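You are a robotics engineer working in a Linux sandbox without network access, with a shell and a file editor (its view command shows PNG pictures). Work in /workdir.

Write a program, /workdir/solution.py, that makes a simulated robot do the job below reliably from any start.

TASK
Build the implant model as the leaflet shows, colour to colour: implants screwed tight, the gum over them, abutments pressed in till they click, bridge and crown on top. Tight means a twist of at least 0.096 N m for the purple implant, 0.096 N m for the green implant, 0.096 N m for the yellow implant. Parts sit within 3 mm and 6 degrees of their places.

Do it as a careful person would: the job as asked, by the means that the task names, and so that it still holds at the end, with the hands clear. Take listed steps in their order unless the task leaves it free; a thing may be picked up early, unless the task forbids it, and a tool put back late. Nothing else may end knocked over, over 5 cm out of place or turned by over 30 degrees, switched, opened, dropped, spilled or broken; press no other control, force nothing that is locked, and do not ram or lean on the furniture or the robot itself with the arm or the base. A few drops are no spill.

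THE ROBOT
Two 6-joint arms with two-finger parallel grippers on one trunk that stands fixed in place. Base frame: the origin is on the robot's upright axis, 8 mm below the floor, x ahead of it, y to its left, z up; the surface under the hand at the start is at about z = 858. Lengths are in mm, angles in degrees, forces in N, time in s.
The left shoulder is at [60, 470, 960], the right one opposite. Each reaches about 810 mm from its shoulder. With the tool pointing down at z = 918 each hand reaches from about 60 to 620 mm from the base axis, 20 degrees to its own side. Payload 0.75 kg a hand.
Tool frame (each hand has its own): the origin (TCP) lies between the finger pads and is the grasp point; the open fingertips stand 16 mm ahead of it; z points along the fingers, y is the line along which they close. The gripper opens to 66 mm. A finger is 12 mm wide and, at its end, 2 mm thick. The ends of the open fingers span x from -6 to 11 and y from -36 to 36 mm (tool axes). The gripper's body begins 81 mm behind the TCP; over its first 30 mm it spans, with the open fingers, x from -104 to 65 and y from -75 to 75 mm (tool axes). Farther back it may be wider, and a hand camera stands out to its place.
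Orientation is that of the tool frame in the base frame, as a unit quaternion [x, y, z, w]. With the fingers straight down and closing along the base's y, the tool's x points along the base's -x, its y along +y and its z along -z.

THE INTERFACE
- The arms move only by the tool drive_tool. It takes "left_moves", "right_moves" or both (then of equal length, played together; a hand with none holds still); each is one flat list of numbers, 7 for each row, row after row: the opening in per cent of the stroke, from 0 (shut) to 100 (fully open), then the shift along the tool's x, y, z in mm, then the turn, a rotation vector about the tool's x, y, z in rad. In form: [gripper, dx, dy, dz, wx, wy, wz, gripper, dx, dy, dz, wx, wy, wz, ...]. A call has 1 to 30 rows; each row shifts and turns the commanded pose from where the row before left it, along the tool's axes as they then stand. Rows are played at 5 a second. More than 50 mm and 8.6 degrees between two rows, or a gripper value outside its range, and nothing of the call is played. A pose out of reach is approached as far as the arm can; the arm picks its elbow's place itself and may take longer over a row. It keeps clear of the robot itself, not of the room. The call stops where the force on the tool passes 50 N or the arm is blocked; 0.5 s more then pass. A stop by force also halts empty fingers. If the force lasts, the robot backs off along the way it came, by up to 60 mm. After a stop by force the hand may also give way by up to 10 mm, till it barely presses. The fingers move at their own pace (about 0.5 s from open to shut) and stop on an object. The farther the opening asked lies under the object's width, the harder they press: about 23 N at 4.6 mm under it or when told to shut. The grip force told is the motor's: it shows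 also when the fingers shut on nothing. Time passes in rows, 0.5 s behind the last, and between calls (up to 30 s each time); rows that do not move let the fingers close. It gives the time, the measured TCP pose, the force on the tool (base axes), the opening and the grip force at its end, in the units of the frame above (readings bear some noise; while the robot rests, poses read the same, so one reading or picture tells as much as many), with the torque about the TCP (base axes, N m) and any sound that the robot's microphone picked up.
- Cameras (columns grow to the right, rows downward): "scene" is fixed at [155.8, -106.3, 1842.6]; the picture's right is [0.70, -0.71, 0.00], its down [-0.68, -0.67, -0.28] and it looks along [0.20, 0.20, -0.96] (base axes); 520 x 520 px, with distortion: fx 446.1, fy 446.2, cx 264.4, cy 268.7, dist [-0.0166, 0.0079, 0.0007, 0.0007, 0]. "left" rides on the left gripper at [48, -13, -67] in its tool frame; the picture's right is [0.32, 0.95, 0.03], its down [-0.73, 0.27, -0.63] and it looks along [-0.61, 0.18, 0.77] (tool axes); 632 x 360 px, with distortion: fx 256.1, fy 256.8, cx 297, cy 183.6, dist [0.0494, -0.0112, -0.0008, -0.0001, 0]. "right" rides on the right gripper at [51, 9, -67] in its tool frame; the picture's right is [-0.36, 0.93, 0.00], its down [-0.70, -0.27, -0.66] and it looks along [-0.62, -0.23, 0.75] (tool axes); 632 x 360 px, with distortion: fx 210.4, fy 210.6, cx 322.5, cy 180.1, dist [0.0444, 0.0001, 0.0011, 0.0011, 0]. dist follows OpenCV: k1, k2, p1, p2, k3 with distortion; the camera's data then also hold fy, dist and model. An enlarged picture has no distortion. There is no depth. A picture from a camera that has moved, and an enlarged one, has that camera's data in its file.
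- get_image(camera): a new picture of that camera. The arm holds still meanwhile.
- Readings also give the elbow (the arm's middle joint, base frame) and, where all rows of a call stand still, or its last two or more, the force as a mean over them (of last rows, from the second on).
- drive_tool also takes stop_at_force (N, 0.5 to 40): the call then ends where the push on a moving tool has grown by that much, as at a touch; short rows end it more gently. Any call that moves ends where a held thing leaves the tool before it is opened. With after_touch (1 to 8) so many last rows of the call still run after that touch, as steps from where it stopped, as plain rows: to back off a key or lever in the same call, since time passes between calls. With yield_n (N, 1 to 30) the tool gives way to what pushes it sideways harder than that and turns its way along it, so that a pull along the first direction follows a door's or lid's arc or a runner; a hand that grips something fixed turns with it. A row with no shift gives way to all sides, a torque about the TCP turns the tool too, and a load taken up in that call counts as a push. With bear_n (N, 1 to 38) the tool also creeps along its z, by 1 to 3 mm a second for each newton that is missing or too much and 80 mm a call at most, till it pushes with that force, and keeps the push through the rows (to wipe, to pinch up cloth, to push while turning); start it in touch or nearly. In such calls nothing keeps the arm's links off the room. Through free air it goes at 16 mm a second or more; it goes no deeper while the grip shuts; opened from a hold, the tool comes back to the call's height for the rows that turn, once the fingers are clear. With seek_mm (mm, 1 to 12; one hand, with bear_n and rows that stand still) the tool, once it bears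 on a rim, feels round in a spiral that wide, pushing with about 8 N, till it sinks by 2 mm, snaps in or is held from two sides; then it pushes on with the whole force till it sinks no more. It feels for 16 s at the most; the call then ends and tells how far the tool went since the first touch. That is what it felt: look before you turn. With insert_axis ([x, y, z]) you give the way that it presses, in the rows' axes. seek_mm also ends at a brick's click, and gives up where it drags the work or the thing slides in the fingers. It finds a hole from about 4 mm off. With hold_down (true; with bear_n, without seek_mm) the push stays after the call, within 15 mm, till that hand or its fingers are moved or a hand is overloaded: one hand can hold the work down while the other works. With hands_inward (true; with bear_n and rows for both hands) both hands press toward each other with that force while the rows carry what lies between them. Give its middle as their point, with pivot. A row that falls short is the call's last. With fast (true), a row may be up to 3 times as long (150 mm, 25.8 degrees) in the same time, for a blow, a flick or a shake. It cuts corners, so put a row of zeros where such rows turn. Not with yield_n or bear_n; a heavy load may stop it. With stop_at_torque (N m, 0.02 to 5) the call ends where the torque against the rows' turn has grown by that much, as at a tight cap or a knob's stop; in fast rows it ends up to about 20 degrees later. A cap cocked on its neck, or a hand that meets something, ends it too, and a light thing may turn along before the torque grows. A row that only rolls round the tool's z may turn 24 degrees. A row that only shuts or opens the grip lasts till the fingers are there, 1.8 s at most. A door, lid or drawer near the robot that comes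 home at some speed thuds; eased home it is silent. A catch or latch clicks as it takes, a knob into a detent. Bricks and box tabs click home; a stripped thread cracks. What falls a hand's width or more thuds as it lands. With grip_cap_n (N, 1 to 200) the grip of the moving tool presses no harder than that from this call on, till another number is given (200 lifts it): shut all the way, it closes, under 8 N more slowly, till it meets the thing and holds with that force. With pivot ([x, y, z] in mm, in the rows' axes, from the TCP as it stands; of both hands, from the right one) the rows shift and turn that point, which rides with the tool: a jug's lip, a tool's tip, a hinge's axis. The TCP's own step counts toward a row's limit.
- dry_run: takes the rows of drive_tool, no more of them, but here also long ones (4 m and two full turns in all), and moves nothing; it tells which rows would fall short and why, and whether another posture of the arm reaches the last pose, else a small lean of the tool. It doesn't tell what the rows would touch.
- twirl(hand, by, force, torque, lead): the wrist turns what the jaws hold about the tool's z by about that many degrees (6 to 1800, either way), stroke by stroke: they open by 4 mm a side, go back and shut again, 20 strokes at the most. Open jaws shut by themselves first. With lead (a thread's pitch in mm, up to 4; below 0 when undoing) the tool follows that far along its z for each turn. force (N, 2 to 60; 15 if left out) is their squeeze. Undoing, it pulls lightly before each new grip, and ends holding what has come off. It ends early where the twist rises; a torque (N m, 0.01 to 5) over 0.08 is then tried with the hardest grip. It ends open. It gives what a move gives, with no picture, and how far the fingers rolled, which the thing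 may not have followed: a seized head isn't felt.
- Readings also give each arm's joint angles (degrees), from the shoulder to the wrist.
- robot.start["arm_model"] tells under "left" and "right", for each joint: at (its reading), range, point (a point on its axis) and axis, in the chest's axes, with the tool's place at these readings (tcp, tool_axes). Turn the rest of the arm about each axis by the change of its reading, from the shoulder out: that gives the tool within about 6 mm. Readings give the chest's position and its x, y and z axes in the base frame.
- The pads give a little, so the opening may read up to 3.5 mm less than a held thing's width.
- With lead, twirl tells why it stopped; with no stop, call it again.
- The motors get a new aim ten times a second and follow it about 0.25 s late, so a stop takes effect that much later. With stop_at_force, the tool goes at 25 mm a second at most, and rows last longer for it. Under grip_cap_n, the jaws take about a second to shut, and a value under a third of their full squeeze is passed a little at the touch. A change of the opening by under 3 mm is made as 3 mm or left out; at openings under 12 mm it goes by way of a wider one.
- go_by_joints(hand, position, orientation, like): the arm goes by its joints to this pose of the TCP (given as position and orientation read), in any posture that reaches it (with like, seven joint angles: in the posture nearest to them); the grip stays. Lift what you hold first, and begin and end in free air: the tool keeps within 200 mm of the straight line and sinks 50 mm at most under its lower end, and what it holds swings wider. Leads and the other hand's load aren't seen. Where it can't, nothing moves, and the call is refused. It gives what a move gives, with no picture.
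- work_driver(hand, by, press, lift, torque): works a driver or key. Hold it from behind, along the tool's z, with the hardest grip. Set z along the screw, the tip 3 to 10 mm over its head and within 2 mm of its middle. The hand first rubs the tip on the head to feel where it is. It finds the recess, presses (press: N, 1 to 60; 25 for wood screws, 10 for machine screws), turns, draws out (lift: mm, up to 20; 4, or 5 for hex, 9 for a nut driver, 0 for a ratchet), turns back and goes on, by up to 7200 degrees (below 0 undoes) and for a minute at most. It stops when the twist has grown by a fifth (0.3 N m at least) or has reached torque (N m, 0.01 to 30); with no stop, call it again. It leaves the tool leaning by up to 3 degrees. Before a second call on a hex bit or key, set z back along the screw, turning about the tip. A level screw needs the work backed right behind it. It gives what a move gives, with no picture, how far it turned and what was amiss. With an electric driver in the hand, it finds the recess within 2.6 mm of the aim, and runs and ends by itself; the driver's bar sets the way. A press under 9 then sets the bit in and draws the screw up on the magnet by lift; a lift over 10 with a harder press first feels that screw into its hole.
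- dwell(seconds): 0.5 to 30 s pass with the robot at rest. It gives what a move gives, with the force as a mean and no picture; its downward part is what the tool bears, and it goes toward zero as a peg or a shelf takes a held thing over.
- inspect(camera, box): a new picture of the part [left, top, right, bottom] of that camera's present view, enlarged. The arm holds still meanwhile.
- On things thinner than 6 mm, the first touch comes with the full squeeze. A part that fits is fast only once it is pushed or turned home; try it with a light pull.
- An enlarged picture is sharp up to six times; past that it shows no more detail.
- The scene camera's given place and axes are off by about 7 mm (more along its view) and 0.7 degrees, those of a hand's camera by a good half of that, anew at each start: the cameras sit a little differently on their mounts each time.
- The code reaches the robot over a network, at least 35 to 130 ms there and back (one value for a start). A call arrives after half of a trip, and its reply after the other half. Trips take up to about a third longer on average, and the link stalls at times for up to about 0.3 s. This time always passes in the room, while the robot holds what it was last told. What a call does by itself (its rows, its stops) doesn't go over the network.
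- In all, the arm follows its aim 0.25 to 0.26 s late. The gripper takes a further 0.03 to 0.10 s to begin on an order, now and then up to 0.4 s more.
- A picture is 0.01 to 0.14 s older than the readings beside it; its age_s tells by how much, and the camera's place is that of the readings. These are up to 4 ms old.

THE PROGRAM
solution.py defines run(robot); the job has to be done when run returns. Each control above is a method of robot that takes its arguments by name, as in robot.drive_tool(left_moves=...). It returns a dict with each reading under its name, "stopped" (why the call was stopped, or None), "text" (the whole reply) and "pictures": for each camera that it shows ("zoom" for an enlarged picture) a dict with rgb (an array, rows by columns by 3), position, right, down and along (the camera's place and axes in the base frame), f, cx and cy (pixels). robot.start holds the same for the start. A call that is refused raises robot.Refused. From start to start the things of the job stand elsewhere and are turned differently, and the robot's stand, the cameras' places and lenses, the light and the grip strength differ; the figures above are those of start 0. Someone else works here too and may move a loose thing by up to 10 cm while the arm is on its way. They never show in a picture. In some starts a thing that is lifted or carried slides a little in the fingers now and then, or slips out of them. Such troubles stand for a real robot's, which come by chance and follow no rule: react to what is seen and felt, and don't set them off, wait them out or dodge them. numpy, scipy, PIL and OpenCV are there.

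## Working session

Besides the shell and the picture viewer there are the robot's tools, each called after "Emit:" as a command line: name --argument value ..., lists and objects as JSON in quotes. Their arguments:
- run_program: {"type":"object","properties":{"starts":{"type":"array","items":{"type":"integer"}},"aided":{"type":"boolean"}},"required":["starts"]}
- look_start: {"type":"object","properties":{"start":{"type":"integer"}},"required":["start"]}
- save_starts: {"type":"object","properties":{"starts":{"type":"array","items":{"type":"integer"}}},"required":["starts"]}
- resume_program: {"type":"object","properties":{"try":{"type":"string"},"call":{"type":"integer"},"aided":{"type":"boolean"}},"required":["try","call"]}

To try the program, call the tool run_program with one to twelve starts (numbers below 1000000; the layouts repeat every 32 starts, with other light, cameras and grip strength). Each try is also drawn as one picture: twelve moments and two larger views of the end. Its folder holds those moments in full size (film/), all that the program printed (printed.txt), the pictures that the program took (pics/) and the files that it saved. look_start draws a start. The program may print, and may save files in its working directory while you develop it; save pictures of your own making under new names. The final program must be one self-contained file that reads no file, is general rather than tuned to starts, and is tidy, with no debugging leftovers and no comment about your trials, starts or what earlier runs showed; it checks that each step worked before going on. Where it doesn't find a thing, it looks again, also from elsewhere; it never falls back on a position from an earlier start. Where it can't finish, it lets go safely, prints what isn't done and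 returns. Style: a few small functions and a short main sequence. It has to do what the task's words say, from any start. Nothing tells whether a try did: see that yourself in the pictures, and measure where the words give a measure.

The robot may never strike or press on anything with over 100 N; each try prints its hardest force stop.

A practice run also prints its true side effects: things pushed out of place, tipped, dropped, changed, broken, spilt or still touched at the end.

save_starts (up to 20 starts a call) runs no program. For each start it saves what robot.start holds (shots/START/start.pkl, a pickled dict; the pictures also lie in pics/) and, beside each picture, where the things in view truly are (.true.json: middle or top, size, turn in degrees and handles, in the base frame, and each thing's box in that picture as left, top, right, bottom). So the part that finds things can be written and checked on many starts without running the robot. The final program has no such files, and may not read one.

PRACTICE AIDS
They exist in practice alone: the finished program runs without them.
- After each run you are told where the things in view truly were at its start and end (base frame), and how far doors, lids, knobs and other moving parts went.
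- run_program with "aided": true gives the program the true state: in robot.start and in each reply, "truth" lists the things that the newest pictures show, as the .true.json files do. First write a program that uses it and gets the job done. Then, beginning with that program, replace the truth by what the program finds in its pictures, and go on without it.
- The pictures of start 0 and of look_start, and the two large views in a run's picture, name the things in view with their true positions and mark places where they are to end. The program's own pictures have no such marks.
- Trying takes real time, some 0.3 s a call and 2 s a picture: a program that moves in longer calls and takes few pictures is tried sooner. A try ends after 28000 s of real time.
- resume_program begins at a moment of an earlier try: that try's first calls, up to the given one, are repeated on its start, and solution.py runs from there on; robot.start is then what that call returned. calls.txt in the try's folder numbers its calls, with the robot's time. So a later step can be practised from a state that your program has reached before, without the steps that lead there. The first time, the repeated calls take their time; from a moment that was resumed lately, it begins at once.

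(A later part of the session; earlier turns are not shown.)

```bash
cd /workdir && cat src/40_things.py src/50_arm.py
```

```text
# ---------------------------------------------------------------- the things (mm at full size; the size is measured)

COLOURS = ("yellow", "purple", "green")
HOLE_X = {"yellow": -63, "purple": -21, "green": 63}
JAW_TOP, HEAD_HEIGHT, SHANK_LENGTH, PIN_LENGTH = 57, 14, 30, 9


def jaw_model():
    yield block(86, 23.8, 12, JAW_TOP, 5), "bone"
    yield block(105, 50, 0, 17, 2.1), "dark"
    for colour, bore in zip(COLOURS, (8.8, 9.95, 10.95)):
        yield lathe([(14.4, JAW_TOP)], HOLE_X[colour]), colour
        yield lathe([(bore, JAW_TOP)], HOLE_X[colour]), colour, -1
        yield lathe([(7.07, 17.1)], HOLE_X[colour], -37), colour


def implant_model(colour, threaded):
    ridge = 7 + COLOURS.index(colour)
    root = ridge - (1.3 if threaded else .5)
    yield lathe([(12, 30), (12, 43), (11, 44)]), colour
    yield lathe([(ridge - 3.3, 0), (root, 2.4 if threaded else 3.4), (root, 31)], sides=24), colour
    for z in range(4, 30, 4) if threaded else ():
        yield lathe([(root, z - 2), (ridge, z), (root, z + 2)], sides=24), colour


def abutment_model(colour):
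    pin = 4.4 + .75 * COLOURS.index(colour)
    yield lathe([(pin - 1.2, 0), (pin, 1.2), (pin, 10)]), colour
    yield lathe([(11, 9), (11, 12)]), colour
    yield lathe([(7, 11), (7, 28), (5, 30)]), colour


def gum_model():
    yield block(86, 24, 0, 15, 4.3), "pink"
    for x in HOLE_X.values():
        yield lathe([(13, 15)], x), "pink", -1


def tooth(rings, squareness, cusps, x=0):
    a = np.linspace(0, 2 * np.pi, 40, endpoint=False)
    r = (abs(np.cos(a)) ** squareness + abs(np.sin(a)) ** squareness) ** (-1 / squareness)
    return np.vstack([np.c_[x + half_x * r * np.cos(a), half_y * r * np.sin(a), z - wave * np.cos(cusps * a)]
                      for z, half_x, half_y, wave in rings]), "ivory"


def crown_model():
    yield tooth([(0, 12.9, 13.1, 0), (6, 16.6, 18.8, 0), (13, 17.7, 18.8, 0), (20, 18.5, 18.4, 0),
                 (26.7, 18.4, 17.4, 1.3), (31, 16.6, 15.2, 2.8)], 2.5, 2)


def bridge_model():
    for x in (-42, 0, 42):
        yield tooth([(0, 15.9, 15.2, 0), (6, 18.7, 19, 0), (13, 20.1, 19, 0), (20, 21.1, 18.7, 0),
                     (25.9, 20.7, 17.7, 1), (29.5, 18.5, 15.1, 3.7)], 3.2, 4, x)


def leaflet_model():
    yield [(x, y + d, z) for x in (-203, 203) for y, z in ((-93, 1), (51, 256)) for d in (0, .5)], "paper"
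    yield [(x, y, z) for x in (-200, 200) for y, z in ((-88, 0), (53, 250), (94, 0))], None


def lamp_model():
    yield lathe([(35.5, 0), (35.5, 6), (16, 16)], sides=24), "dark"
    yield lathe([(14, 10), (14, 60), (19, 75), (14, 100)], sides=12), "dark"
    yield np.vstack([lathe([(24, 60)], sides=12), lathe([(50, 500)], 30, sides=12)]), None


def fence_model():
    """What may stand round the jaw, in its frame, as long as nothing else has been looked at."""
    yield block(900, 300, 0, 60) + 170 * Y, None
    yield [(x, y, z) for x in (-900, 900) for y, z in ((105, 0), (250, 260), (600, 0))], None
    yield block(900, 200, 0, 600) + 390 * Y, None


class Thing:
    """attitudes, odd: the rotations in which it mostly rests, and those in which it may also be found."""

    def __init__(self, name, colour, attitudes, *models, odd=()):
        self.name, self.kind, self.colour, self.attitudes, self.odd = name, name.split()[-1], colour, attitudes, odd
        self.round = self.kind in ("implant", "abutment")
        self.models, self.place, self.mounted = [list(m) for m in models], None, False
        self.resize(.96)

    def resize(self, scale):
        self.scale, self.shapes = scale, [Shape(model, scale) for model in self.models]
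        self.shape = self.shapes[0]

    def corners(self):
        return apply(self.place, self.shape.corners)

    def middle(self):
        return apply(self.place, self.shape.middle)

    def resting(self, rotation, over, level):
        """Its pose with that rotation, its middle over a point and its lowest point on a level."""
        spot = np.asarray(over[:2]) - (rotation @ self.shape.middle)[:2]
        return pose(rotation, [*spot, level - (self.shape.corners @ rotation[2]).min()])

    def fit(self, start, views, slack, reach):
        place, score = fit(self.shape, start, views, slack, reach)
        return fit(self.shapes[1], place, views, slack, 1.2) if self.shapes[1:] else (place, score)


def attitudes(tilt, step, span=360):
    return [turn(Z, yaw) @ turn(Y, tilt) for yaw in range(0, span, step)]


def make_things():
    ends = attitudes(0, 360) + attitudes(180, 360) + attitudes(45, 45) + attitudes(140, 45)
    things = [Thing("jaw", "bone", attitudes(0, 180), jaw_model()),
              Thing("leaflet", "paper", [], leaflet_model()),
              Thing("gum", "pink", attitudes(0, 180), gum_model()),
              Thing("bridge", "ivory", attitudes(0, 15, 180), bridge_model()),
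              Thing("crown", "ivory", attitudes(0, 30, 180), crown_model())]
    for name, height in (("tall stand", 36), ("low stand", 20)):
        things.append(Thing(name, "wood", [np.eye(3), turn(X, 90)], [(block(84, 24, 0, height, 2), "wood")]))
    things += [Thing(f"{which} lamp", "dark", [np.eye(3)], lamp_model()) for which in ("first", "second")]
    for k, colour in enumerate(COLOURS):
        models = implant_model(colour, False), implant_model(colour, True)
        things.append(Thing(f"{colour} implant", colour, attitudes(79 + 2 * k, 20), *models, odd=ends))
        things.append(Thing(f"{colour} abutment", colour, attitudes(103, 20), abutment_model(colour), odd=ends))
    return {thing.name: thing for thing in things}


# ---------------------------------------------------------------- the arms

ELBOW, FOREARM, HAND = np.array([59.55, 0, 300]), 300, 199.7
LINKS = [(0 * X, Z), (0 * X, Y), (ELBOW, Y), (0 * X, X), (FOREARM * X, Y), (HAND * X, X)]
LOWEST, HIGHEST = np.array([-130, -70, 25, -166, 14, -168]), np.array([130, 66, 165, 166, 119, 168])
WIDEST = 66.0


def beads(start, end, count, crowding=1.0):
    """A row of balls (x, y, z, radius)."""
    return np.add(start, np.outer(np.linspace(0, 1, count) ** crowding, np.subtract(end, start)))


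FINGER = np.vstack([beads((tip, .5, 15.2, .8), (root, 12, -40, 9.5), 11, 1.5)
                    for tip, root in ((-.5, -12), (4, 0), (8.5, 13))]
                   + [beads((-14, 11, z, 12), (20, 11, z, 12), 3) for z in (-54, -68)])
BODY = np.vstack([beads((4, -62, -91, 24), (4, 62, -91, 24), 7), beads((-20, 0, -100, 24), (55, 0, -83, 22), 4),
                  beads((-6, 0, -120, 34), (0, 0, -205, 38), 4)]
                 + [beads((-94, y, -114, 20), (-45, y, -128, 20), 3) for y in (-11, 11)])


def hand_balls(opening):
    finger = FINGER + [0, opening / 2, 0, 0]
    return np.vstack([finger, finger * [1, -1, 1, 1], BODY])


@functools.lru_cache(None)
def hand_shape(opening):
    """The fingers and the gripper's body, a little larger than they are."""
    tip = [(x, y, 16.5) for x in (-1.5, 9.7) for y in (-.7, 2)]
    waist = [(x, y, -14) for x in (-12.5, 16) for y in (1.8, 16)]
    root = [(x, y, z) for x, z in ((-26, -54), (24, -40), (24, -54)) for y in (2, 24)]
    fingers = [(np.add(corners, opening / 2 * Y) * [1, side, 1],) for side in (-1, 1)
               for corners in (tip + waist, waist + root)]
    return Shape(fingers + [(block(20, 76, -105, -60),), (block(36, 30, -235, -100),),
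                            (block(40, 23, -142, -97) - 72 * X,), (block(20, 25, -98, -76) + 50 * X,)])


def fingertips(opening):
    corners = [(x, y, 16) for x in (-.7, 8.9) for y in (-.35, 1.25)]
    corners += [(-11.2, 2.55, -14), (15, 2.55, -14), (-11.2, 8.65, -14), (15, 14.65, -14)]
    return Shape([(np.add(corners, opening / 2 * Y) * [1, side, 1], "dark") for side in (-1, 1)])


FOREARM_SHAPE = Shape([(block(180, 32, -30, 30) + 150 * X,)])
SUBSETS = np.array(list(itertools.product((0, 1), repeat=6))[1:])


class Arm:
    """joints and tool are true values: the motors' readings with the calibrated offsets."""

    def __init__(self, robot, name):
        self.robot, self.name, side = robot, name, 1 if name == "right" else -1
        self.signs, self.shoulder = np.array([side, 1, 1, side, 1, side]), np.array([60, -470 * side, 960])
        self.parked = np.array([85 * side, -12, 100, 0, 92, 0])
        self.offsets, self.slack, self.opening = np.zeros(6), np.zeros((3, 6)), WIDEST
        self.held = self.grasp = None
        self.note(robot.start)
        self.aim = self.joints
        self.camera = Camera(robot, name, self)

    def frames(self, joints):
        frame, out = pose(position=self.shoulder), []
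        for (link, axis), degrees in zip(LINKS, np.transpose(joints - np.array([0, 0, 90, 0, 0, 0]))):
            frame = frame @ pose(turn(axis, degrees), link)
            out.append(frame)
        return out

    def tool_at(self, joints):
        return self.frames(joints)[-1] @ pose(turn(Y, 90))

    def solve(self, tool):
        """The joints for one tool pose or many; out of reach, the elbow comes out straight."""
        x, y, z = np.transpose(tool[..., :3, 3] - HAND * tool[..., :3, 2] - self.shoulder)
        upper, crook = norm(ELBOW), np.arctan2(ELBOW[0], ELBOW[2])
        bend = np.arccos(np.clip((x * x + y * y + z * z - upper ** 2 - FOREARM ** 2) / (2 * upper * FOREARM), -1, 1))
        lean = np.arctan2(np.hypot(x, y), z) - np.arctan2(FOREARM * np.sin(bend), upper + FOREARM * np.cos(bend))
        arm = np.degrees([np.arctan2(y, x), lean - crook, bend + crook])
        m = turn(Y, 90 - arm[1] - arm[2]) @ turn(Z, -arm[0]) @ tool[..., :3, :3] @ turn(Y, -90)
        wrist = np.degrees([np.arctan2(m[..., 1, 0], -m[..., 2, 0]), np.arccos(np.clip(m[..., 0, 0], -1, 1)),
                            np.arctan2(m[..., 0, 1], m[..., 0, 2])])
        return np.transpose(np.concatenate([arm, wrist]))

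    def jacobian(self, joints, point):
        """How a point that rides with the tool shifts (mm), and the tool turns, for a degree of each joint."""
        frames = self.frames(joints)
        axes = np.array([frame[:3, :3] @ axis for frame, (_, axis) in zip(frames, LINKS)])
        return np.c_[np.radians(np.cross(axes, [point - frame[:3, 3] for frame in frames])), axes].T

    def balls(self, joints, opening, load=None):
        """Balls that fill the forearm, the hand and a load (points in the tool frame), for many postures."""
        frames = self.frames(joints)
        hand = hand_balls(opening) if load is None else np.vstack([hand_balls(opening), np.c_[load, 0 * load[:, 0]]])
        forearm = beads((60, 0, 0, 36), (260, 0, 0, 36), 6)
        points = [balls[:, :3] @ frame[:, :3, :3].swapaxes(1, 2) + frame[:, None, :3, 3]
                  for balls, frame in ((hand, frames[5] @ pose(turn(Y, 90))), (forearm, frames[2]))]
        return np.concatenate(points, axis=1), np.r_[hand[:, 3], forearm[:, 3]]

    def bodies(self):
        return [(hand_shape(round(self.width)), self.tool), (FOREARM_SHAPE, self.frames(self.joints)[2])]

    def note(self, reply):
        """Takes in a reply; the joint and the pose readings are merged, as both are rounded."""
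        read = np.delete(reply[f"{self.name}_joint angles"], 2) * self.signs
        told = pose(Rotation.from_quat(reply[f"{self.name}_orientation"]).as_matrix(), reply[f"{self.name}_position"])
        trust = np.repeat([.2, .4], 3)
        slopes = self.jacobian(read, told[:3, 3]) * trust[:, None]
        read += np.linalg.solve(slopes.T @ slopes + np.eye(6), slopes.T @ (gap(self.tool_at(read), told) * trust))
        self.reply, self.joints, self.width = reply, read + self.offsets, reply[f"{self.name}_gripper_width"]
        self.tool = self.tool_at(self.joints)
        if self.held:
            self.held.place = self.tool @ self.grasp
        return reply

    def lag(self, joints, ways):
        """How far the aim must lie from the joints to move each one up (1) or down (-1), or to hold it (0)."""
        lean, forearm = np.radians([joints[1] + 11, joints[1] + joints[2]])
        load = 5.9 * np.sin(lean) + 3.4 * np.sin(forearm)
        sag, friction = np.array([0, -.3 - .17 * load, -.25, 0, -.05, 0]), [.14, .6 + .09 * load, .55, .22, .3, .13]
        return sag + ways * friction + self.slack[ways + 1, range(6)] - self.offsets

    def play(self, aims, **options):
        """Sends the motors through these aims, one row each."""
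        for first in range(0, len(aims), 30):
            tools = self.tool_at(np.array([self.aim, *aims[first:first + 30]]))
            steps = inv(tools[:-1]) @ tools[1:]
            rows = np.c_[np.full(len(steps), 100 * self.opening / WIDEST), steps[:, :3, 3],
                         Rotation.from_matrix(steps[:, :3, :3]).as_rotvec()]
            self.note(self.robot.drive_tool(**{f"{self.name}_moves": rows.ravel().tolist()}, **options))
            self.aim = aims[first:first + 30][-1]
            if self.reply["stopped"]:
                self.relax()
                return False
        return True

    def jump(self, aim):
        tool, self.aim = self.tool_at(aim), aim
        self.note(self.robot.go_by_joints(hand=self.name, position=tool[:3, 3].tolist(),
                                          orientation=Rotation.from_matrix(tool[:3, :3]).as_quat().tolist(),
                                          like=np.insert(aim * self.signs, 2, 0).tolist()))

    def relax(self):
        """Aims the motors at where they are, after a call that left their aim unknown."""
        self.jump(self.joints + self.lag(self.joints, np.zeros(6, int)))

    def follow(self, path, pace=1.0):
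        """Moves through these postures, easing in and out, with the aim leading each joint by its lag."""
        path = np.array([self.joints, *path])
        tools = self.tool_at(fine := subdivide(path))
        turns = Rotation.from_matrix((inv(tools[:-1]) @ tools[1:])[:, :3, :3]).magnitude()
        cost = np.max([norm(np.diff(tools[:, :3, 3], axis=0), axis=1) / 50, np.degrees(turns) / 14,
                       abs(np.diff(fine, axis=0)).max(1) / 16], axis=0) / pace + 1e-6
        share = np.linspace(0, 1, int(1.5 * cost.sum()) + 4)[1:]
        at = np.interp((3 - 2 * share) * share ** 2 * cost.sum(), np.r_[0, cost.cumsum()], range(len(fine)))
        stops = np.transpose([np.interp(at, range(len(fine)), joint) for joint in fine.T])
        ways, aims, passed = np.zeros(6, int), [], path[0]
        for stop in stops:
            moves = abs(stop - passed) > .15
            ways, passed = np.where(moves, np.sign(stop - passed), ways).astype(int), np.where(moves, stop, passed)
            aims.append(stop + self.lag(stop, ways))
        return self.play(aims, fast=True)

    def line(self, goal, pace=.25):
        step = gap(self.tool, goal)
        return self.follow(self.solve(np.array([moved(self.tool, step * k / 4) for k in (1, 2, 3, 4)])), pace)

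    def nudge(self, step):
        """A small move of some joints, from which their lag is learnt."""
        ways, goal = np.sign(step).astype(int), self.joints + step
        aim = goal + self.lag(goal, ways)
        self.play([self.aim + (aim - self.aim) * share for share in (.6, .9, 1)])
        short = (goal - self.joints) * abs(ways)
        stuck = short * ways > np.maximum(.7 * abs(step), abs(step) - .06)
        self.slack[ways + 1, range(6)] += np.clip(.5 * short + .07 * ways * stuck, -.3, .3)
        self.slack = np.clip(self.slack, -.9, .9)
        self.slack[1] = (self.slack[0] + self.slack[2]) / 2

    def settle(self, goal, tolerance, point=(0, 0, 0), tries=14):
        """Brings a point of the tool frame, and the tool's turn, within the tolerance (mm, degrees) of a pose.

        Each joint moves in small jerks, so only those are moved that are worth their jerk."""
        goal, point = goal @ pose(position=point), pose(position=point)
        for k in range(tries):
            error = gap(self.tool @ point, goal) / tolerance
            if norm(error) < 1 + k / tries:
                return True
            slopes = self.jacobian(self.joints, goal[:3, 3]) / np.array(tolerance)[:, None] * SUBSETS[:, None]
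            steps = np.linalg.solve(slopes.swapaxes(1, 2) @ slopes + .02 * np.eye(6), (error @ slopes)[..., None])
            costs = np.sum((error - (slopes @ steps)[..., 0]) ** 2, axis=1) + .09 ** 2 * np.sum(slopes ** 2, axis=(1, 2))
            self.nudge(steps[costs.argmin(), :, 0])
        return norm(gap(self.tool @ point, goal) / tolerance) < 2.5

    def dipped(self, joints, depth):
        """The posture in which the shoulder alone has lowered the tool by that much."""
        return joints + np.eye(6)[1] * np.degrees(depth / norm((self.tool_at(joints)[:3, 3] - self.shoulder)[:2]))

    def dip(self, depth, pace=.12):
        return self.follow([self.dipped(self.joints, depth)], pace)

    def grip(self, opening, **options):
        self.opening = min(opening, WIDEST)
        self.play([self.aim] * 2, **options)


def subdivide(path, step=2.0):
    return np.vstack([path[:1]] + [np.linspace(a, b, int(abs(b - a).max() / step) + 2)[1:]
                                   for a, b in zip(path[:-1], path[1:])])


def joint_margin(joints):
    return np.minimum(joints - LOWEST, HIGHEST - joints).min(axis=-1)
```

```bash
cd /workdir && cat src/60_bench.py
```

```text
# ---------------------------------------------------------------- the bench: what is where, and ways between it


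class Trouble(Exception):
    """A step that can't be done."""


class Bench:
    def __init__(self, robot):
        self.robot, self.scene = robot, Camera(robot, "scene")
        self.arms = [Arm(robot, "left"), Arm(robot, "right")]
        self.things = make_things()
        self.jaw, self.table, self.top, self.fences = self.things["jaw"], 850.0, None, []

    def other(self, arm):
        return self.arms[arm is self.arms[0]]

    def grow(self, factor):
        for thing in self.things.values():
            thing.resize(thing.scale * factor)

    def solids(self, *without):
        things = [(t.shape, t.place) for t in self.things.values() if t.place is not None and t not in without]
        return things + [body for arm in self.arms if arm not in without for body in arm.bodies()]

    def room(self, arm, joints, opening, without=(), load=None):
        """For each posture, the arm's least gap to the things, and to the table."""
        points, radii = arm.balls(joints, opening, load)
        flat, sizes = points.reshape(-1, 3), np.tile(radii, len(points))
        gaps = [shape.room(place, flat, sizes) for shape, place in self.solids(arm, *without) + self.fences]
        return np.min(gaps, axis=0).reshape(len(points), -1).min(1), (points[..., 2] - radii).min(1) - self.table


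def routes(arm, goal):
    yield [goal]
    for lift in (25, 50, 90, 150):
        yield [arm.dipped((arm.joints + goal) / 2, -lift), goal]
        yield [arm.dipped(arm.joints, -lift), arm.dipped(goal, -lift), goal]
    for lift, shoulder, elbow in itertools.product((50, 120), (-15, -40), (80, 110)):
        tucked = [np.r_[end[0], shoulder, elbow, end[3:]] for end in (arm.joints, goal)]
        yield [arm.dipped(arm.joints, -lift), *tucked, arm.dipped(goal, -lift), goal]


def travel(bench, arm, goal):
    """Takes an arm to a posture by the lowest way that keeps clear of everything."""
    load = apply(arm.grasp, arm.held.shape.corners[::5]) if arm.held else None
    best, least = None, 12.0
    for route in routes(arm, goal):
        postures = subdivide(np.array([arm.joints, *route]))
        things, table = bench.room(arm, postures, arm.width, [arm.held], load)
        gaps = np.minimum(things, table - 8)
        gone = np.r_[0, np.cumsum(abs(np.diff(postures, axis=0)).max(1))]
        lack = np.max(np.minimum(18, np.minimum(gaps[0] + gone / 2, gaps[-1] + (gone[-1] - gone) / 2)) - gaps)
        if lack < least:
            best, least = route, lack
        if lack < 1:
            break
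    return best is not None and arm.follow(best, .7 if arm.held else 1)


def park(bench, *arms):
    for arm in arms or bench.arms:
        if abs(arm.joints - arm.parked).max() > 8 and not travel(bench, arm, arm.parked):
            raise Trouble(f"the {arm.name} arm found no free way back")


# ---------------------------------------------------------------- finding things

AREAS = {"jaw": (3000, 25000), "gum": (1500, 16000), "bridge": (1500, 12000), "crown": (400, 5000),
         "stand": (1200, 25000), "lamp": (2000, 16000), "implant": (60, 2500), "abutment": (40, 2000)}


def recognise(bench, thing, view, spot, way):
    """Tries the attitudes of a thing on the patch near a spot; returns the best pose and its score."""
    view.behind(bench.solids(thing))
    reach, best = .7 * thing.shape.radius, (None, 0)
    slack = [10, 10, 10, 20, 20, 20] if thing.round else [15, 15, 4, 1, 1, 10]
    for rotations, doubt in ((thing.attitudes, 0), (thing.odd, .04)):
        guesses = [overlay(thing.shape, thing.resting(turn(Z, way) @ rotation, spot, bench.table), view, reach)
                   for rotation in rotations]
        for guess, _ in sorted(guesses, key=lambda guess: -guess[1])[:6]:
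            place, score = thing.fit(guess, [view], slack, 4 + reach / 10)
            if .3 < score < .8:
                place, score = thing.fit(place, [view], slack, 3)
            if score - doubt > best[1]:
                best = grounded(bench, thing, place, view), score - doubt
            if best[1] > .85:
                return best
    return best


def grounded(bench, thing, place, view):
    """A far view tells distance poorly: what seems to be nearly on the table is slid on to it along the sight line."""
    height, sight = apply(place, thing.shape.corners)[:, 2].min() - bench.table, place[:3, 3] - view.eye
    return shifted(place, -height * sight / sight[2]) if norm(sight) > 400 and height < 8 else place


def search(bench, thing, camera, views):
    """Looks closely at each patch in the views that may be the thing; sets its place if it is found."""
    level, radius = bench.table + min(thing.shape.half[2], 25), min(thing.shape.radius, 120)
    spots, best = [], (None, .6)
    for view in views:
        for spot, way in blobs(view.behind(bench.solids(thing)), thing.colour, level, AREAS[thing.kind]):
            if 200 < spot[0] < 800 and all(norm(spot - other) > 12 for other, _ in spots):
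                spots.append((spot, way))
    for spot, way in sorted(spots, key=lambda s: norm(s[0] - ([350, 0, 0] if thing.place is None else thing.middle()))):
        best = max(best, recognise(bench, thing, camera.look([spot], 1.2 * radius + 15), spot, way), key=lambda f: f[1])
        if best[1] > .8:
            break
    if best[0] is not None:
        thing.place = best[0]
    return best[0] is not None


def overview(bench):
    return [bench.scene.look([[480, y, bench.table]], 290, balance=True) for y in (0, 300, -280)]


def find_leaflet(bench):
    leaflet, behind = bench.things["leaflet"], bench.jaw.place[:3, 3] + [260, 120, 0]
    view = bench.scene.look([behind + 100 * Z], 380).behind(bench.solids(leaflet))
    guesses = [overlay(leaflet.shape, pose(turn(Z, yaw), behind), view, 160)[0] for yaw in range(-120, -59, 10)]
    place, score = max((leaflet.fit(overlay(leaflet.shape, guess, view, 40)[0], [view], [40, 40, 5, 1, 1, 8], 25)
                        for guess in guesses), key=lambda found: found[1])
    if score > .4:
        leaflet.place = place


def survey(bench):
    find_leaflet(bench)
    views = overview(bench)
    for kind in ("stand", "lamp", "gum", "bridge", "crown", "implant", "abutment"):
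        for thing in bench.things.values():
            if thing.kind == kind:
                search(bench, thing, bench.scene, views)
    feet = np.vstack([t.corners() for t in bench.things.values() if t.place is not None])[:, :2]
    bench.fences, bench.top = [], Piece([(*foot, z) for foot in feet[ConvexHull(feet).vertices] for z in (0, 2000)])


# ---------------------------------------------------------------- calibration on the jaw


def viewpoints(bench, arm, target, distances, count):
    """Free postures, as unlike as may be, in which the hand's camera faces the target."""
    random = np.random.default_rng(0)
    facing = Rotation.random(20000, rng=random).as_matrix()
    eyes = target - facing[:, :, 2] * random.uniform(*distances, (len(facing), 1))
    tools = pose(facing @ turn(X, -12), eyes) @ inv(arm.camera.mount)
    postures = arm.solve(tools)
    postures = postures[(joint_margin(postures) > 4) & (facing[:, 2, 2] < -.5) & (tools[:, 2, 2] < -.4)][:500]
    postures = postures[np.minimum(*bench.room(arm, postures, WIDEST)) > 22] if len(postures) else []
    chosen = [arm.joints]
    for _ in range(min(count, len(postures))):
        apart = norm((postures[:, None] - chosen) * [3, 2, 2, 1, 1.5, .4], axis=2).min(1)
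        chosen.append(postures[apart.argmax()])
    return chosen[1:]


def sight_jaw(bench, arm):
    """Pictures the jaw from all round; returns the joints and the jaw's pose in the camera for each view."""
    jaw, sights, fingers = bench.jaw, [], []
    postures = viewpoints(bench, arm, jaw.middle(), (180, 300), 12)
    while postures:
        postures.sort(key=lambda joints: abs(joints - arm.joints).max())
        if not travel(bench, arm, postures.pop(0)):
            continue
        view = arm.camera.look(balance=True).behind(arm.bodies())
        place = overlay(jaw.shape, jaw.place, view, 60)[0]
        for reach in (12, 8, 3):
            place, score = jaw.fit(place, [view], [20, 20, 20, 5, 5, 5], reach)
        if score > .6:
            sights.append((arm, arm.joints, inv(view.camera) @ place))
        place, score = fit(fingertips(arm.width), arm.tool, [view.behind([])], [4, 4, 4, .3, .3, .3], 8)
        fingers.append(inv(view.camera) @ place)
    park(bench, arm)
    return sights, np.median(fingers, axis=0)[:3, 3]


def calibrate(bench):
    """Finds the joints' offsets, the cameras' true seats, the things' size and the table's height."""
    jaw, cameras = bench.jaw, [arm.camera for arm in bench.arms] + [bench.scene]
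    view = bench.scene.look(jaw.corners(), 15).behind(bench.solids(jaw))
    from_above = inv(view.camera) @ jaw.fit(jaw.place, [view], [20, 20, 40, 3, 3, 3], 5)[0]
    (left, right), fingers = zip(*[sight_jaw(bench, arm) for arm in bench.arms])
    sights, weights = left + right, np.ones((len(left + right), 1))

    def unpack(x):
        mounts = [moved(camera.mount, step) for camera, step in zip(cameras, x[12:30].reshape(3, 6))]
        return x[:12].reshape(2, 6), mounts, pose(turn(Z, x[33]), x[30:33]), 1 + x[34] / 100

    def misses(x):
        offsets, mounts, place, growth = unpack(x)
        seen = [(arm.tool_at(joints + offsets[bench.arms.index(arm)]) @ mounts[bench.arms.index(arm)], sight)
                for arm, joints, sight in sights] + [(mounts[2], from_above)]
        out = np.array([gap(place, camera @ pose(sight[:3, :3], growth * sight[:3, 3])) for camera, sight in seen])
        return np.r_[np.ravel(out[:-1] * weights / np.repeat([.5, .25], 3)), out[-1] / [1, 1, 2, .4, .4, .1],
                     np.ravel([apply(mount, seen) for mount, seen in zip(mounts, fingers)]) / .5,
                     x[:30] / ([1, .7, .7, 3, 3, 3] * 2 + [4, 4, 4, .5, .5, .5] * 2 + [8, 8, 12, .7, .7, .7])]

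    x = np.r_[np.zeros(30), jaw.place[:3, 3], heading(jaw.place[:, 0]), 0]
    for _ in range(3):
        result = least_squares(misses, x, method="lm", x_scale=1.0, max_nfev=300)
        x, spread = result.x, norm(result.fun[:6 * len(sights)].reshape(-1, 6), axis=1, keepdims=True) / weights
        weights = 1 / np.hypot(1, (spread / 4) ** 2)
    offsets, mounts, jaw.place, growth = unpack(x)
    for camera, mount in zip(cameras, mounts):
        camera.mount = mount
    for arm, offset in zip(bench.arms, offsets):
        arm.offsets = arm.offsets + offset
        arm.note(arm.reply)
    bench.grow(growth)
    bench.table = jaw.place[2, 3]
    return min(len(left), len(right)) > 4 and np.median(spread) < 4


def prepare(bench):
    for arm in bench.arms:
        arm.jump(arm.parked + arm.lag(arm.parked, np.zeros(6, int)))
    for _ in range(3):
        if not search(bench, bench.jaw, bench.scene, overview(bench)):
            continue
        depth = bench.scene.mount[:3, 3] - bench.jaw.place[:3, 3]
        growth = (bench.scene.mount[2, 3] - bench.table) / depth[2]
        bench.jaw.place = shifted(bench.jaw.place, (1 - growth) * depth)
        bench.grow(growth)
        bench.fences = [(Shape(fence_model()), pose(turn(Z, -90), bench.jaw.place[:3, 3]))]
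        if calibrate(bench):
            return survey(bench)
    raise Trouble("the jaw model was not seen well enough")
```

```bash
cd /workdir && cat src/70_plan.py src/80_handle.py exp/imp.py dev/hooks.py build.py
```

```text
# ---------------------------------------------------------------- choosing grasps

HOVER = 24.0
Grasp = collections.namedtuple("Grasp", "tool width merit")
Reach = collections.namedtuple("Reach", "score arm tool opening width place")
ROOMY, CRAMPED = [(7, 0)], [(7, 0), (3.5, 0), (5, 3), (5, -3), (7, 7), (7, -7), (8, 10), (8, -10)]


def grasp(point, facing, lean, roll, depth):
    """The tool's pose on a part: the pads close on a point, `depth` mm ahead of the TCP."""
    return pose(turn(Z, facing) @ turn(X, roll) @ turn(Y, 180 + lean), point) @ pose(position=(-3.3, 0, -depth))


def round_grasps(part):
    """Each seat: height and radius on the part, the leans from its axis that it allows, depths and merit."""
    size = COLOURS.index(part.colour)
    seats = {"implant": [(37, 12, 0, 180, (6, 9), 0), (19, 7 + size, 75, 180, (8,), -3)],
             "abutment": [(22.5, 7, 0, 90, (9.5,), 0), (10.5, 11, 0, 180, (8, 11), -3)]}[part.kind]
    for height, radius, least, most, depths, merit in seats:
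        for lean, depth in itertools.product(np.arange(-172.5, 181, 7.5), depths):
            if least <= abs(lean) <= most:
                yield Grasp(grasp(height * part.scale * Z, 0, lean, 0, depth), 2 * radius * part.scale,
                            merit - .4 * (depth - depths[0]))


def flat_grasps(part):
    """Each seat: place along the part, facing and merit."""
    seats, height, width, depth = {"gum": ([(15, 0, 0), (40, 0, -2), (-42, 0, -2)], 8, 48, 10),
                                   "bridge": ([(0, 0, 0), (42, 0, -3), (-42, 0, -3)], 16, 38, 6),
                                   "crown": ([(0, 0, 0), (0, 90, -3)], 16, 37.5, 6)}[part.kind]
    for (x, facing, merit), flip, lean, roll in itertools.product(seats, (0, 180), range(-50, 51, 10), (0, -12, 12)):
        yield Grasp(grasp(np.array([x, 0, height]) * part.scale, facing + flip, lean, roll, depth),
                    width * part.scale, merit - abs(roll) / 2)


@functools.lru_cache(None)
def grasps(part):
    return Grasp(*map(np.array, zip(*(round_grasps if part.round else flat_grasps)(part))))


def twins(part, place):
    """The poses in which the part looks just the same."""
    if part.round:
        place = pose(turn(Z, heading(place[:, 2])) @ turn(Y, angle(place[:3, 2], Z)), place[:3, 3])
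    return place @ pose(turn(Z, np.arange(0, 360, 15 if part.round else 360 if part.kind == "gum" else 180)))


def raised(tools, height):
    """Tool poses drawn up in the plane of the fingers."""
    up = Z - tools[..., :3, 1] * tools[..., 2:3, 1]
    return pose(tools[..., :3, :3], tools[..., :3, 3] + height * up / norm(up, axis=-1, keepdims=True))


def reaches(bench, arm, part, place, spreads=ROOMY, only=None, roll=.55):
    """For each grasp of the part at that place, the best way for the arm to have it, if there is one.

    spreads: the gaps that the open fingers may leave on each side, with a sideways shift."""
    holds = grasps(part)
    which = np.arange(len(holds.tool)) if only is None else np.array(list(only), int)
    tools = (twins(part, place)[:, None] @ holds.tool[which]).reshape(-1, 4, 4)
    which = np.resize(which, len(tools))
    keep = (tools[:, 2, 2] < -.05) & (abs(tools[:, 2, 1]) < roll)
    tools, which, found = tools[keep], which[keep], {}
    for side, shift in spreads if keep.any() else ():
        moved_over = tools @ pose(position=shift * Y)
        postures = np.array([arm.solve(raised(moved_over, height)) for height in (0, 9, HOVER)])
        margins = joint_margin(postures).min(0)
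        for width in set(holds.width[which[margins > 0]]):
            some, opening = np.flatnonzero((margins > 0) & (holds.width[which] == width)), min(width + 2 * side, WIDEST)
            gaps, floor = np.reshape(bench.room(arm, postures[:, some].reshape(-1, 6), opening, [part]), (2, 3, -1)).min(1)
            lean = np.degrees(np.arccos(-tools[some, 2, 2].clip(-1)))
            scores = (holds.merit[which[some]] + 4 * np.log(gaps.clip(.1, 8) / 8) + (margins[some].clip(0, 10) - 10) / 4
                      - (lean / 50) ** 2 - 6 * abs(tools[some, 2, 1]) - abs(shift) / 2 - abs(side - 7) / 2 + floor.clip(None, 0))
            for k, score, free in zip(some, scores, (gaps > .8) & (floor > -1.5)):
                if free and (which[k] not in found or score > found[which[k]].score):
                    found[which[k]] = Reach(score, arm, moved_over[k], opening, width, place)
    return found


def best_pair(takes, puts):
    """The best (score, take, put) that share a grasp; a take near the arm's posture is preferred."""
    pairs = [(takes[k].score + puts[k].score + 3 * (norm(gap(takes[k].arm.tool, raised(takes[k].tool, HOVER))) < 12),
              takes[k], puts[k]) for k in takes.keys() & puts.keys()]
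    return max(pairs, key=lambda pair: pair[0], default=(-99, None, None))


def free_places(bench, part):
    """Resting poses on the table, clear of everything, in random order."""
    random = np.random.default_rng(int(bench.arms[0].reply["clock"]))
    spots = bench.jaw.place[:3, 3] + random.uniform([-100, -330, 15], [150, 400, 15], (600, 3))
    sizes = np.full(len(spots), part.shape.half[1] + 12)
    gaps = np.min([shape.room(place, spots, sizes) for shape, place in bench.solids(part, *bench.arms)], axis=0)
    spots = spots[(gaps > 18) & (bench.top.room(spots, 0 * sizes) < -25)]
    spots = spots[np.argsort(norm(spots - bench.jaw.place[:3, 3], axis=1) * random.uniform(.2, 1, len(spots)))]
    for spot in np.repeat(spots, 3, axis=0):
        place = part.resting(turn(Z, random.uniform(0, 360)) @ part.attitudes[0], spot, bench.table)
        points = apply(place, part.shape.corners[::5])
        if min(shape.room(at, points, 0 * points[:, 0]).min() for shape, at in bench.solids(part, *bench.arms)) > 14:
            yield place


def plan_move(bench, part, goal):
    """A take and a put: straight to the goal, or else to a place on the table from which the goal can be reached."""
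    takes = {arm: reaches(bench, arm, part, part.place, CRAMPED) for arm in bench.arms}
    puts = {arm: reaches(bench, arm, part, goal, [(4, 0)], roll=.1) for arm in bench.arms}
    best = max((best_pair(takes[arm], puts[arm]) for arm in bench.arms), key=lambda pair: pair[0])
    for count, place in enumerate(itertools.islice(free_places(bench, part), 400)):
        if best[0] > -8 - count / 20:
            break
        there = {arm: reaches(bench, arm, part, place, only=takes[arm].keys() | puts[arm].keys(), roll=.1 if part.round else .3)
                 for arm in bench.arms}
        onward = max(best_pair(there[arm], puts[arm])[0] for arm in bench.arms)
        for arm in bench.arms:
            score, take, put = best_pair(takes[arm], there[arm])
            best = max(best, (score / 2 + max(onward, -50 - abs(place[1, 3]) / 20) - 3, take, put), key=lambda pair: pair[0])
    return best[1:]


# ---------------------------------------------------------------- handling


def glimpse(bench, arm, thing, reach=4.0):
    """Measures a thing anew with the hand's camera; tells whether it was about where it was thought to be."""
    view = arm.camera.look(thing.corners(), 10).behind(bench.solids(thing))
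    slack = [5, 5, 5, 10, 10, 10] if thing.round or thing is arm.held else [5, 5, 4, .5, .5, 5]
    found = thing.fit(thing.place, [view], slack, reach)
    if found[1] < .8:
        start = overlay(thing.shape, thing.place, view, 15)[0]
        again = thing.fit(thing.fit(start, [view], slack, 2 * reach)[0], [view], slack, reach)
        found = max(found, again, key=lambda f: f[1])
    if found[1] < .7 and thing is not arm.held:
        found = max(found, recognise(bench, thing, view, thing.middle(), heading(thing.place[:, 0])), key=lambda f: f[1])
    if found[1] > .55:
        thing.place = found[0]
        if thing is arm.held:
            arm.grasp = inv(arm.tool) @ thing.place
    return found[1] > .55


def descend(arm, tool, height, tolerance):
    """Lines the hand up over a pose, then sinks on to it."""
    above = raised(tool, height)
    if abs(tool[2, 1]) < .1:
        above = arm.tool_at(arm.dipped(arm.solve(tool), -height))
    arm.settle(above, [tolerance, tolerance, 4, 2, 2, 2])
    arm.follow([arm.joints + arm.solve(tool) - arm.solve(above)], .15)
    return arm.settle(tool, [1.5, 1.5, 1.2, 3, 3, 3], tries=5)


def take_up(bench, part, take):
    arm = take.arm
    descend(arm, take.tool, HOVER, 1.0)
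    arm.grip(0)
    if abs(arm.width - take.width + 1.5) < 4.5:
        arm.held, arm.grasp = part, inv(arm.tool) @ part.place
        arm.grasp[1, 3] -= apply(arm.grasp, part.shape.middle)[1]
        arm.dip(-45, .3)
        if glimpse(bench, arm, part):
            return True
        arm.dip(43, .3)
    let_go(arm, take.opening)
    return False


def let_go(arm, opening, height=40):
    arm.held = None
    arm.grip(opening)
    arm.dip(-height, .3)


def approach(bench, reach, height=HOVER):
    park(bench, bench.other(reach.arm))
    return travel(bench, reach.arm, reach.arm.solve(raised(reach.tool, height)))


def fetch(bench, part, goal):
    """Takes a part in hand, planning anew after each close look; returns where it is to be put."""
    take, put = plan_move(bench, part, goal)
    for _ in range(4):
        if take is None:
            return None
        take.arm.opening = take.opening
        if not approach(bench, take) or not glimpse(bench, take.arm, part):
            return None
        take, put = plan_move(bench, part, goal)
        if take and norm(gap(take.arm.tool, raised(take.tool, HOVER))) < 16:
            take.arm.opening = take.opening
            return put if take_up(bench, part, take) else None
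    return None


def tool_for(arm, place, like):
    """The tool pose, nearest to a given one, that brings the held part to a place."""
    held = like @ arm.grasp
    if arm.held.round:
        return pose(swing(held[:3, 2], place[:3, 2]) @ held[:3, :3], place[:3, 3]) @ inv(arm.grasp)
    return min(twins(arm.held, place), key=lambda twin: norm(gap(twin, held)[3:])) @ inv(arm.grasp)


def set_down(bench, part, put):
    arm = put.arm
    tool = tool_for(arm, put.place, put.tool)
    if not travel(bench, arm, arm.dipped(arm.solve(tool), -HOVER)):
        raise Trouble(f"no free way to put the {part.name} down")
    arm.dip(part.corners()[:, 2].min() - bench.table + 2)
    let_go(arm, put.opening)


def seat(bench, part, height):
    """A pose over the part's place on the jaw."""
    x = {"gum": 0, "bridge": 21, "crown": HOLE_X["yellow"]}.get(part.kind, HOLE_X.get(part.colour))
    return bench.jaw.place @ pose(position=part.scale * np.array([x, 0, JAW_TOP + height]))


trace('glimpse','plan_move','Arm.settle','travel')
trace('fetch','take_up',enter=True)
def st(arm,tag): print(tag,SPY.n,'tool',short(arm.tool),'w',arm.width,'F',arm.reply[arm.name+'_contact_force'],'part',arm.held and short(inv(B.jaw.place)@arm.held.place))
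def run(robot):
    global B
    robot=begin(robot);B=b=Bench(robot);prepare(b);compare(b);snapshot(b)
    for c in COLOURS:
        part=b.things[c+' implant']
        for k in range(4):
            goal=seat(b,part,-8);put=fetch(b,part,goal)
            if put and put.place is goal: break
            if put: set_down(b,part,put);glimpse(b,put.arm,part)
            else: park(b);search(b,part,b.scene,overview(b))
            compare(b,[part.name])
        else: continue
        arm=put.arm;st(arm,'held');print('grasp',short(arm.grasp))
        travel(b,arm,arm.dipped(arm.solve(tool_for(arm,goal,put.tool)),-35));glimpse(b,arm,part);print('grasp',short(arm.grasp));print(short(b.jaw.place));glimpse(b,arm,b.jaw);print(short(b.jaw.place))
        pre=arm.dipped(arm.solve(tool_for(arm,seat(b,part,-3),put.tool)),-8);arm.follow([pre],.2);arm.settle(arm.tool_at(pre),[.6,.6,2,1.2,1.2,4],arm.grasp[:3,3]);st(arm,'pre')
        for i in range(6): arm.dip(6);st(arm,'dip')
        glimpse(b,arm,part);st(arm,'in');let_go(arm,put.opening,25);glimpse(b,arm,part);print('released',short(inv(b.jaw.place)@part.place));compare(b,[part.name,'jaw']);snapshot(b)
    park(b);print(time.time()-robot.t0)

# ======== DEV HOOKS
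import sys,time,pickle,os,traceback
np.set_printoptions(precision=1,suppress=True,linewidth=200)
class Spy:
    def __init__(s,robot):
        s.robot=robot;s.n=0;s.start=robot.start;s.Refused=robot.Refused;s.T={};s.clock=0;s.see(robot.start);s.t0=time.time();s.pic=0
    def see(s,r):
        s.T.update({t['name']:t for t in r.get('truth') or []});s.clock=r.get('clock',s.clock)
    def __getattr__(s,name):
        def f(**k):
            s.n+=1;r=getattr(s.robot,name)(**k);s.see(r);s.pic+=name in('inspect','get_image')
            extra=[l for l in r['text'].split('\n') if l and not l.startswith(('clock','left_','right_','chest','left joints','right joints'))] if name not in('inspect','get_image') else []
            if extra or r['stopped']: print('   <%d %s>'%(s.n,name),r['stopped'] or '',' | '.join(extra)[:400])
            return r
        return f
SPY=None
def short(v):
    if isinstance(v,(Thing,Arm,Camera)): return v.name
    if isinstance(v,np.ndarray) and v.shape==(4,4): return '%s t%.1f/%.0f h%.1f'%(v[:3,3],angle(v[:3,2],Z),heading(v[:3,2]),heading(v[:3,0]))
    if isinstance(v,float): return '%.2f'%v
    if isinstance(v,(Bench,View)): return ''
    if isinstance(v,(tuple,list)): return '('+' '.join(short(x) for x in v[:9]).strip()+')'
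    return str(v)[:90]
DEPTH=[0]
def trace(*names,enter=False):
    for name in names:
        owner,_,n=name.rpartition('.')
        if not owner and n not in globals(): continue
        f=getattr(globals()[owner],n) if owner else globals()[n]
        def g(*a,f=f,n=n,**k):
            head=lambda:'%s[%d %.0fs] %s%s'%(' '*DEPTH[0],SPY.n,SPY.clock,n,short(a))
            if enter: print(head())
            DEPTH[0]+=1
            try: r=f(*a,**k)
            except Exception as e: print(' '*DEPTH[0],n,'RAISED',repr(e)[:200]);raise
            finally: DEPTH[0]-=1
            if not enter: print(head(),'->',short(r))
            elif r is not None: print(' '*DEPTH[0],n,'->',short(r))
            return r
        setattr(globals()[owner],n,g) if owner else globals().update({n:g})
def drawn(v,items):
    im=np.ascontiguousarray(np.uint8(np.clip(v.rgb[:,:,::-1],0,255)))
    for sh,T in items:
        for u in v.project(apply(T,sh.between(outline(sh,T,v)))): cv2.circle(im,(int(u[0]*16),int(u[1]*16)),16,(0,0,255),-1,cv2.LINE_AA,4)
    return im
_fit=Thing.fit;BEST={}
def fit_hook(self,start,views,slack,reach):
    r=_fit(self,start,views,slack,reach);key='fits/%04d_%s.jpg'%(SPY.n,self.name.replace(' ','_'))
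    if r[1]>=BEST.get(key,0):
        BEST[key]=r[1];im=drawn(views[0],[(self.shapes[-1],r[0])]);cv2.putText(im,'%.2f'%r[1],(4,im.shape[0]-8),0,.8,(0,0,255),2);cv2.imwrite(key,im)
    return r
Thing.fit=fit_hook
TRUE={'jaw':'jawbone model','gum':'gum mask','bridge':'dental bridge','crown':'single crown','tall stand':'implant stand','low stand':'abutment stand','leaflet':'implant model leaflet'}
def compare(b,names=None):
    j=SPY.T.get('jawbone model');o=b.jaw.middle()-j['centre'] if j else np.zeros(3)
    for n,t in b.things.items():
        if names and n not in names: continue
        r=SPY.T.get(TRUE.get(n,n))
        print('  =',n,None if t.place is None else short(t.place),*(['| err',None if t.place is None else t.middle()-o-r['centre'],'true',r['centre'],r['tilt'],r['yaw']] if r else []))
def snapshot(b):
    st=dict(table=b.table,things={n:{k:v for k,v in vars(t).items() if k not in('shape','shapes','models','attitudes','odd')} for n,t in b.things.items()},
      cams=[(c.mount,c.whites,c.whole) for c in [a.camera for a in b.arms]+[b.scene]],
      arms=[dict({k:getattr(a,k) for k in('offsets','slack','opening','grasp','aim')},held=a.held and a.held.name) for a in b.arms],
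      reply={k:v for a in b.arms for k,v in a.reply.items() if k.startswith(a.name)},n=SPY.n,T=SPY.T,extra={k:v for k,v in vars(b).items() if k not in('robot','scene','arms','things','jaw','table','fences','top')},top=b.top.corners)
    pickle.dump(st,open('state_%d.pkl'%SPY.n,'wb'));print('SNAPSHOT',SPY.n)
def restore(robot,path):
    st=pickle.load(open(path,'rb'));robot.start={**st['reply'],'pictures':dict(zip(('left','right','scene'),[c[2] for c in st['cams']]))};robot.n=st['n'];robot.T={**st['T'],**robot.T}
    robot.start['clock']=0;b=Bench(robot);b.table=st['table'];b.top=Piece(st['top']);vars(b).update(st['extra'])
    for n,d in st['things'].items(): vars(b.things[n]).update(d);b.things[n].resize(d['scale'])
    for c,d in zip([a.camera for a in b.arms]+[b.scene],st['cams']): c.mount,c.whites=d[:2]
    for a,d in zip(b.arms,st['arms']): vars(a).update(d);a.held=b.things.get(d['held']);a.note(robot.start)
    return b
def begin(robot):
    global SPY
    sys.stdout=open('out.txt','w',buffering=1);os.makedirs('fits',exist_ok=True);SPY=Spy(robot);return SPY
import glob,sys
src=''.join(open(f).read() for f in sorted(glob.glob('/workdir/src/*.py'))).rstrip()+'\n'
open('/workdir/dev/core.py','w').write(src)
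if sys.argv[1:]==['final']: open('/workdir/solution.py','w').write(src)
elif sys.argv[1:]: open('/workdir/solution.py','w').write(src+open('/workdir/dev/hooks.py').read()+open('/workdir/exp/%s.py'%sys.argv[1]).read())
compile(src,'core','exec')
```

```bash
cd /workdir && ls runs/013_start10 && tail -8 runs/013_start10/calls.txt | cut -c1-200 && tail -30 runs/013_start10/out.txt | cut -c1-220; ls runs/009_start6 | head; 
```

```text
calls.txt
film
film.png
fits
out.txt
pics
printed.txt
solution.py
state_106.pkl
state_134.pkl
state_159.pkl
state_80.pkl
153 220.9 s drive_tool
154 222.3 s drive_tool
155 223.7 s drive_tool
156 223.7 s inspect
157 225.8 s drive_tool
158 227.3 s drive_tool
159 227.4 s inspect
160 231.5 s drive_tool
  [138 198s] settle(left [464.4  83.5 901.5] t165.6/-143 h27.2 (1.00 1.00 4 2 2 2)) -> True
  [140 202s] settle(left [462.   85.4 877.6] t164.7/-152 h27.8 (1.50 1.50 1.20 3 3 3)) -> True
  [143 205s] glimpse(left green implant) -> True
  take_up -> True
 fetch -> (-3.32 left [361.8 -18.4 940. ] t112.7/-132 h-132.4 31.02 23.02 [357.4 -23.4 905.3] t0.3/-162 h-92.8)
held 143 tool [465.8  82.8 924.6] t166.2/-137 h26.4 w 22.4 F [24.2, -19.0, 2.0] part [-33.7  74.3  52.8] t80.5/120 h145.2
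grasp [-29.6  -0.3  20.4] t113.0/0 h-19.8
[145 213s] travel(left [-39.6  45.9  58.3 -67.1  85.4 -73. ]) -> True
[146 213s] glimpse(left green implant) -> True
grasp [-29.7  -0.3  20.4] t112.9/1 h-27.9
[360.6  37.1 858.4] t0.3/-162 h-92.8
[147 213s] glimpse(left jaw) -> True
[359.7  36.8 859.4] t0.2/-134 h-92.5
[149 216s] settle(left [361.9 -18.6 953.9] t113.1/-132 h-132.8 (0.60 0.60 2 1.20 1.20 4) [-29.7  -0.3  20.4]) -> True
pre 149 tool [362.1 -18.5 953.5] t113.4/-132 h-133.6 w 22.4 F [18.5, -14.5, -2.9] part [60.7  0.9 58.9] t1.1/-114 h-28.2
dip 150 tool [361.6 -17.3 945.2] t113.7/-133 h-132.2 w 22.4 F [-11.1, 9.3, 1.1] part [59.1  0.2 50.6] t0.7/-69 h-28.4
dip 151 tool [361.  -17.6 943.5] t113.7/-133 h-132.3 w 22.4 F [-1.4, 0.1, 5.0] part [59.4 -0.4 48.9] t0.7/-69 h-28.5
dip 152 tool [360.8 -17.6 939.5] t113.7/-132 h-133.5 w 22.4 F [-6.9, 4.2, 4.4] part [59.6 -0.4 44.9] t1.1/-95 h-28.5
dip 153 tool [360.7 -17.4 936.1] t113.7/-132 h-134.2 w 22.4 F [7.6, -8.0, 4.0] part [59.7 -0.3 41.5] t1.4/-105 h-28.3
dip 154 tool [360.9 -17.3 933.3] t113.9/-132 h-134.7 w 22.4 F [5.0, -4.2, 4.6] part [59.6  0.  38.7] t1.7/-102 h-28.3
dip 155 tool [360.2 -17.5 930.1] t113.9/-132 h-133.8 w 22.4 F [4.3, -5.2, 3.9] part [59.6 -0.8 35.4] t1.4/-97 h-28.0
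[156 224s] glimpse(left green implant) -> True
in 156 tool [360.2 -17.5 930.1] t113.9/-132 h-133.8 w 22.4 F [4.3, -5.2, 3.9] part [59.6 -1.7 35.3] t0.4/113 h-26.1
[159 227s] glimpse(left green implant) -> True
released [58.2 -0.1 35.4] t3.5/-84 h-28.1
  = jaw [359.7  36.8 859.4] t0.2/-134 h-92.5 | err [0. 0. 0.] true [358.0, 38.0, 884.0] 0 -93.0
  = green implant [357.  -21.4 894.6] t3.7/-174 h-120.6 | err [-0.9  2.7 -1. ] true [355.0, -23.0, 914.0] 0 58.0
SNAPSHOT 159
[160 232s] travel(left [-85 -12 100   0  92   0]) -> True
227.57246661186218
calls.txt
film
film.png
log.pkl
out.txt
pics
printed.txt
solution.py
```

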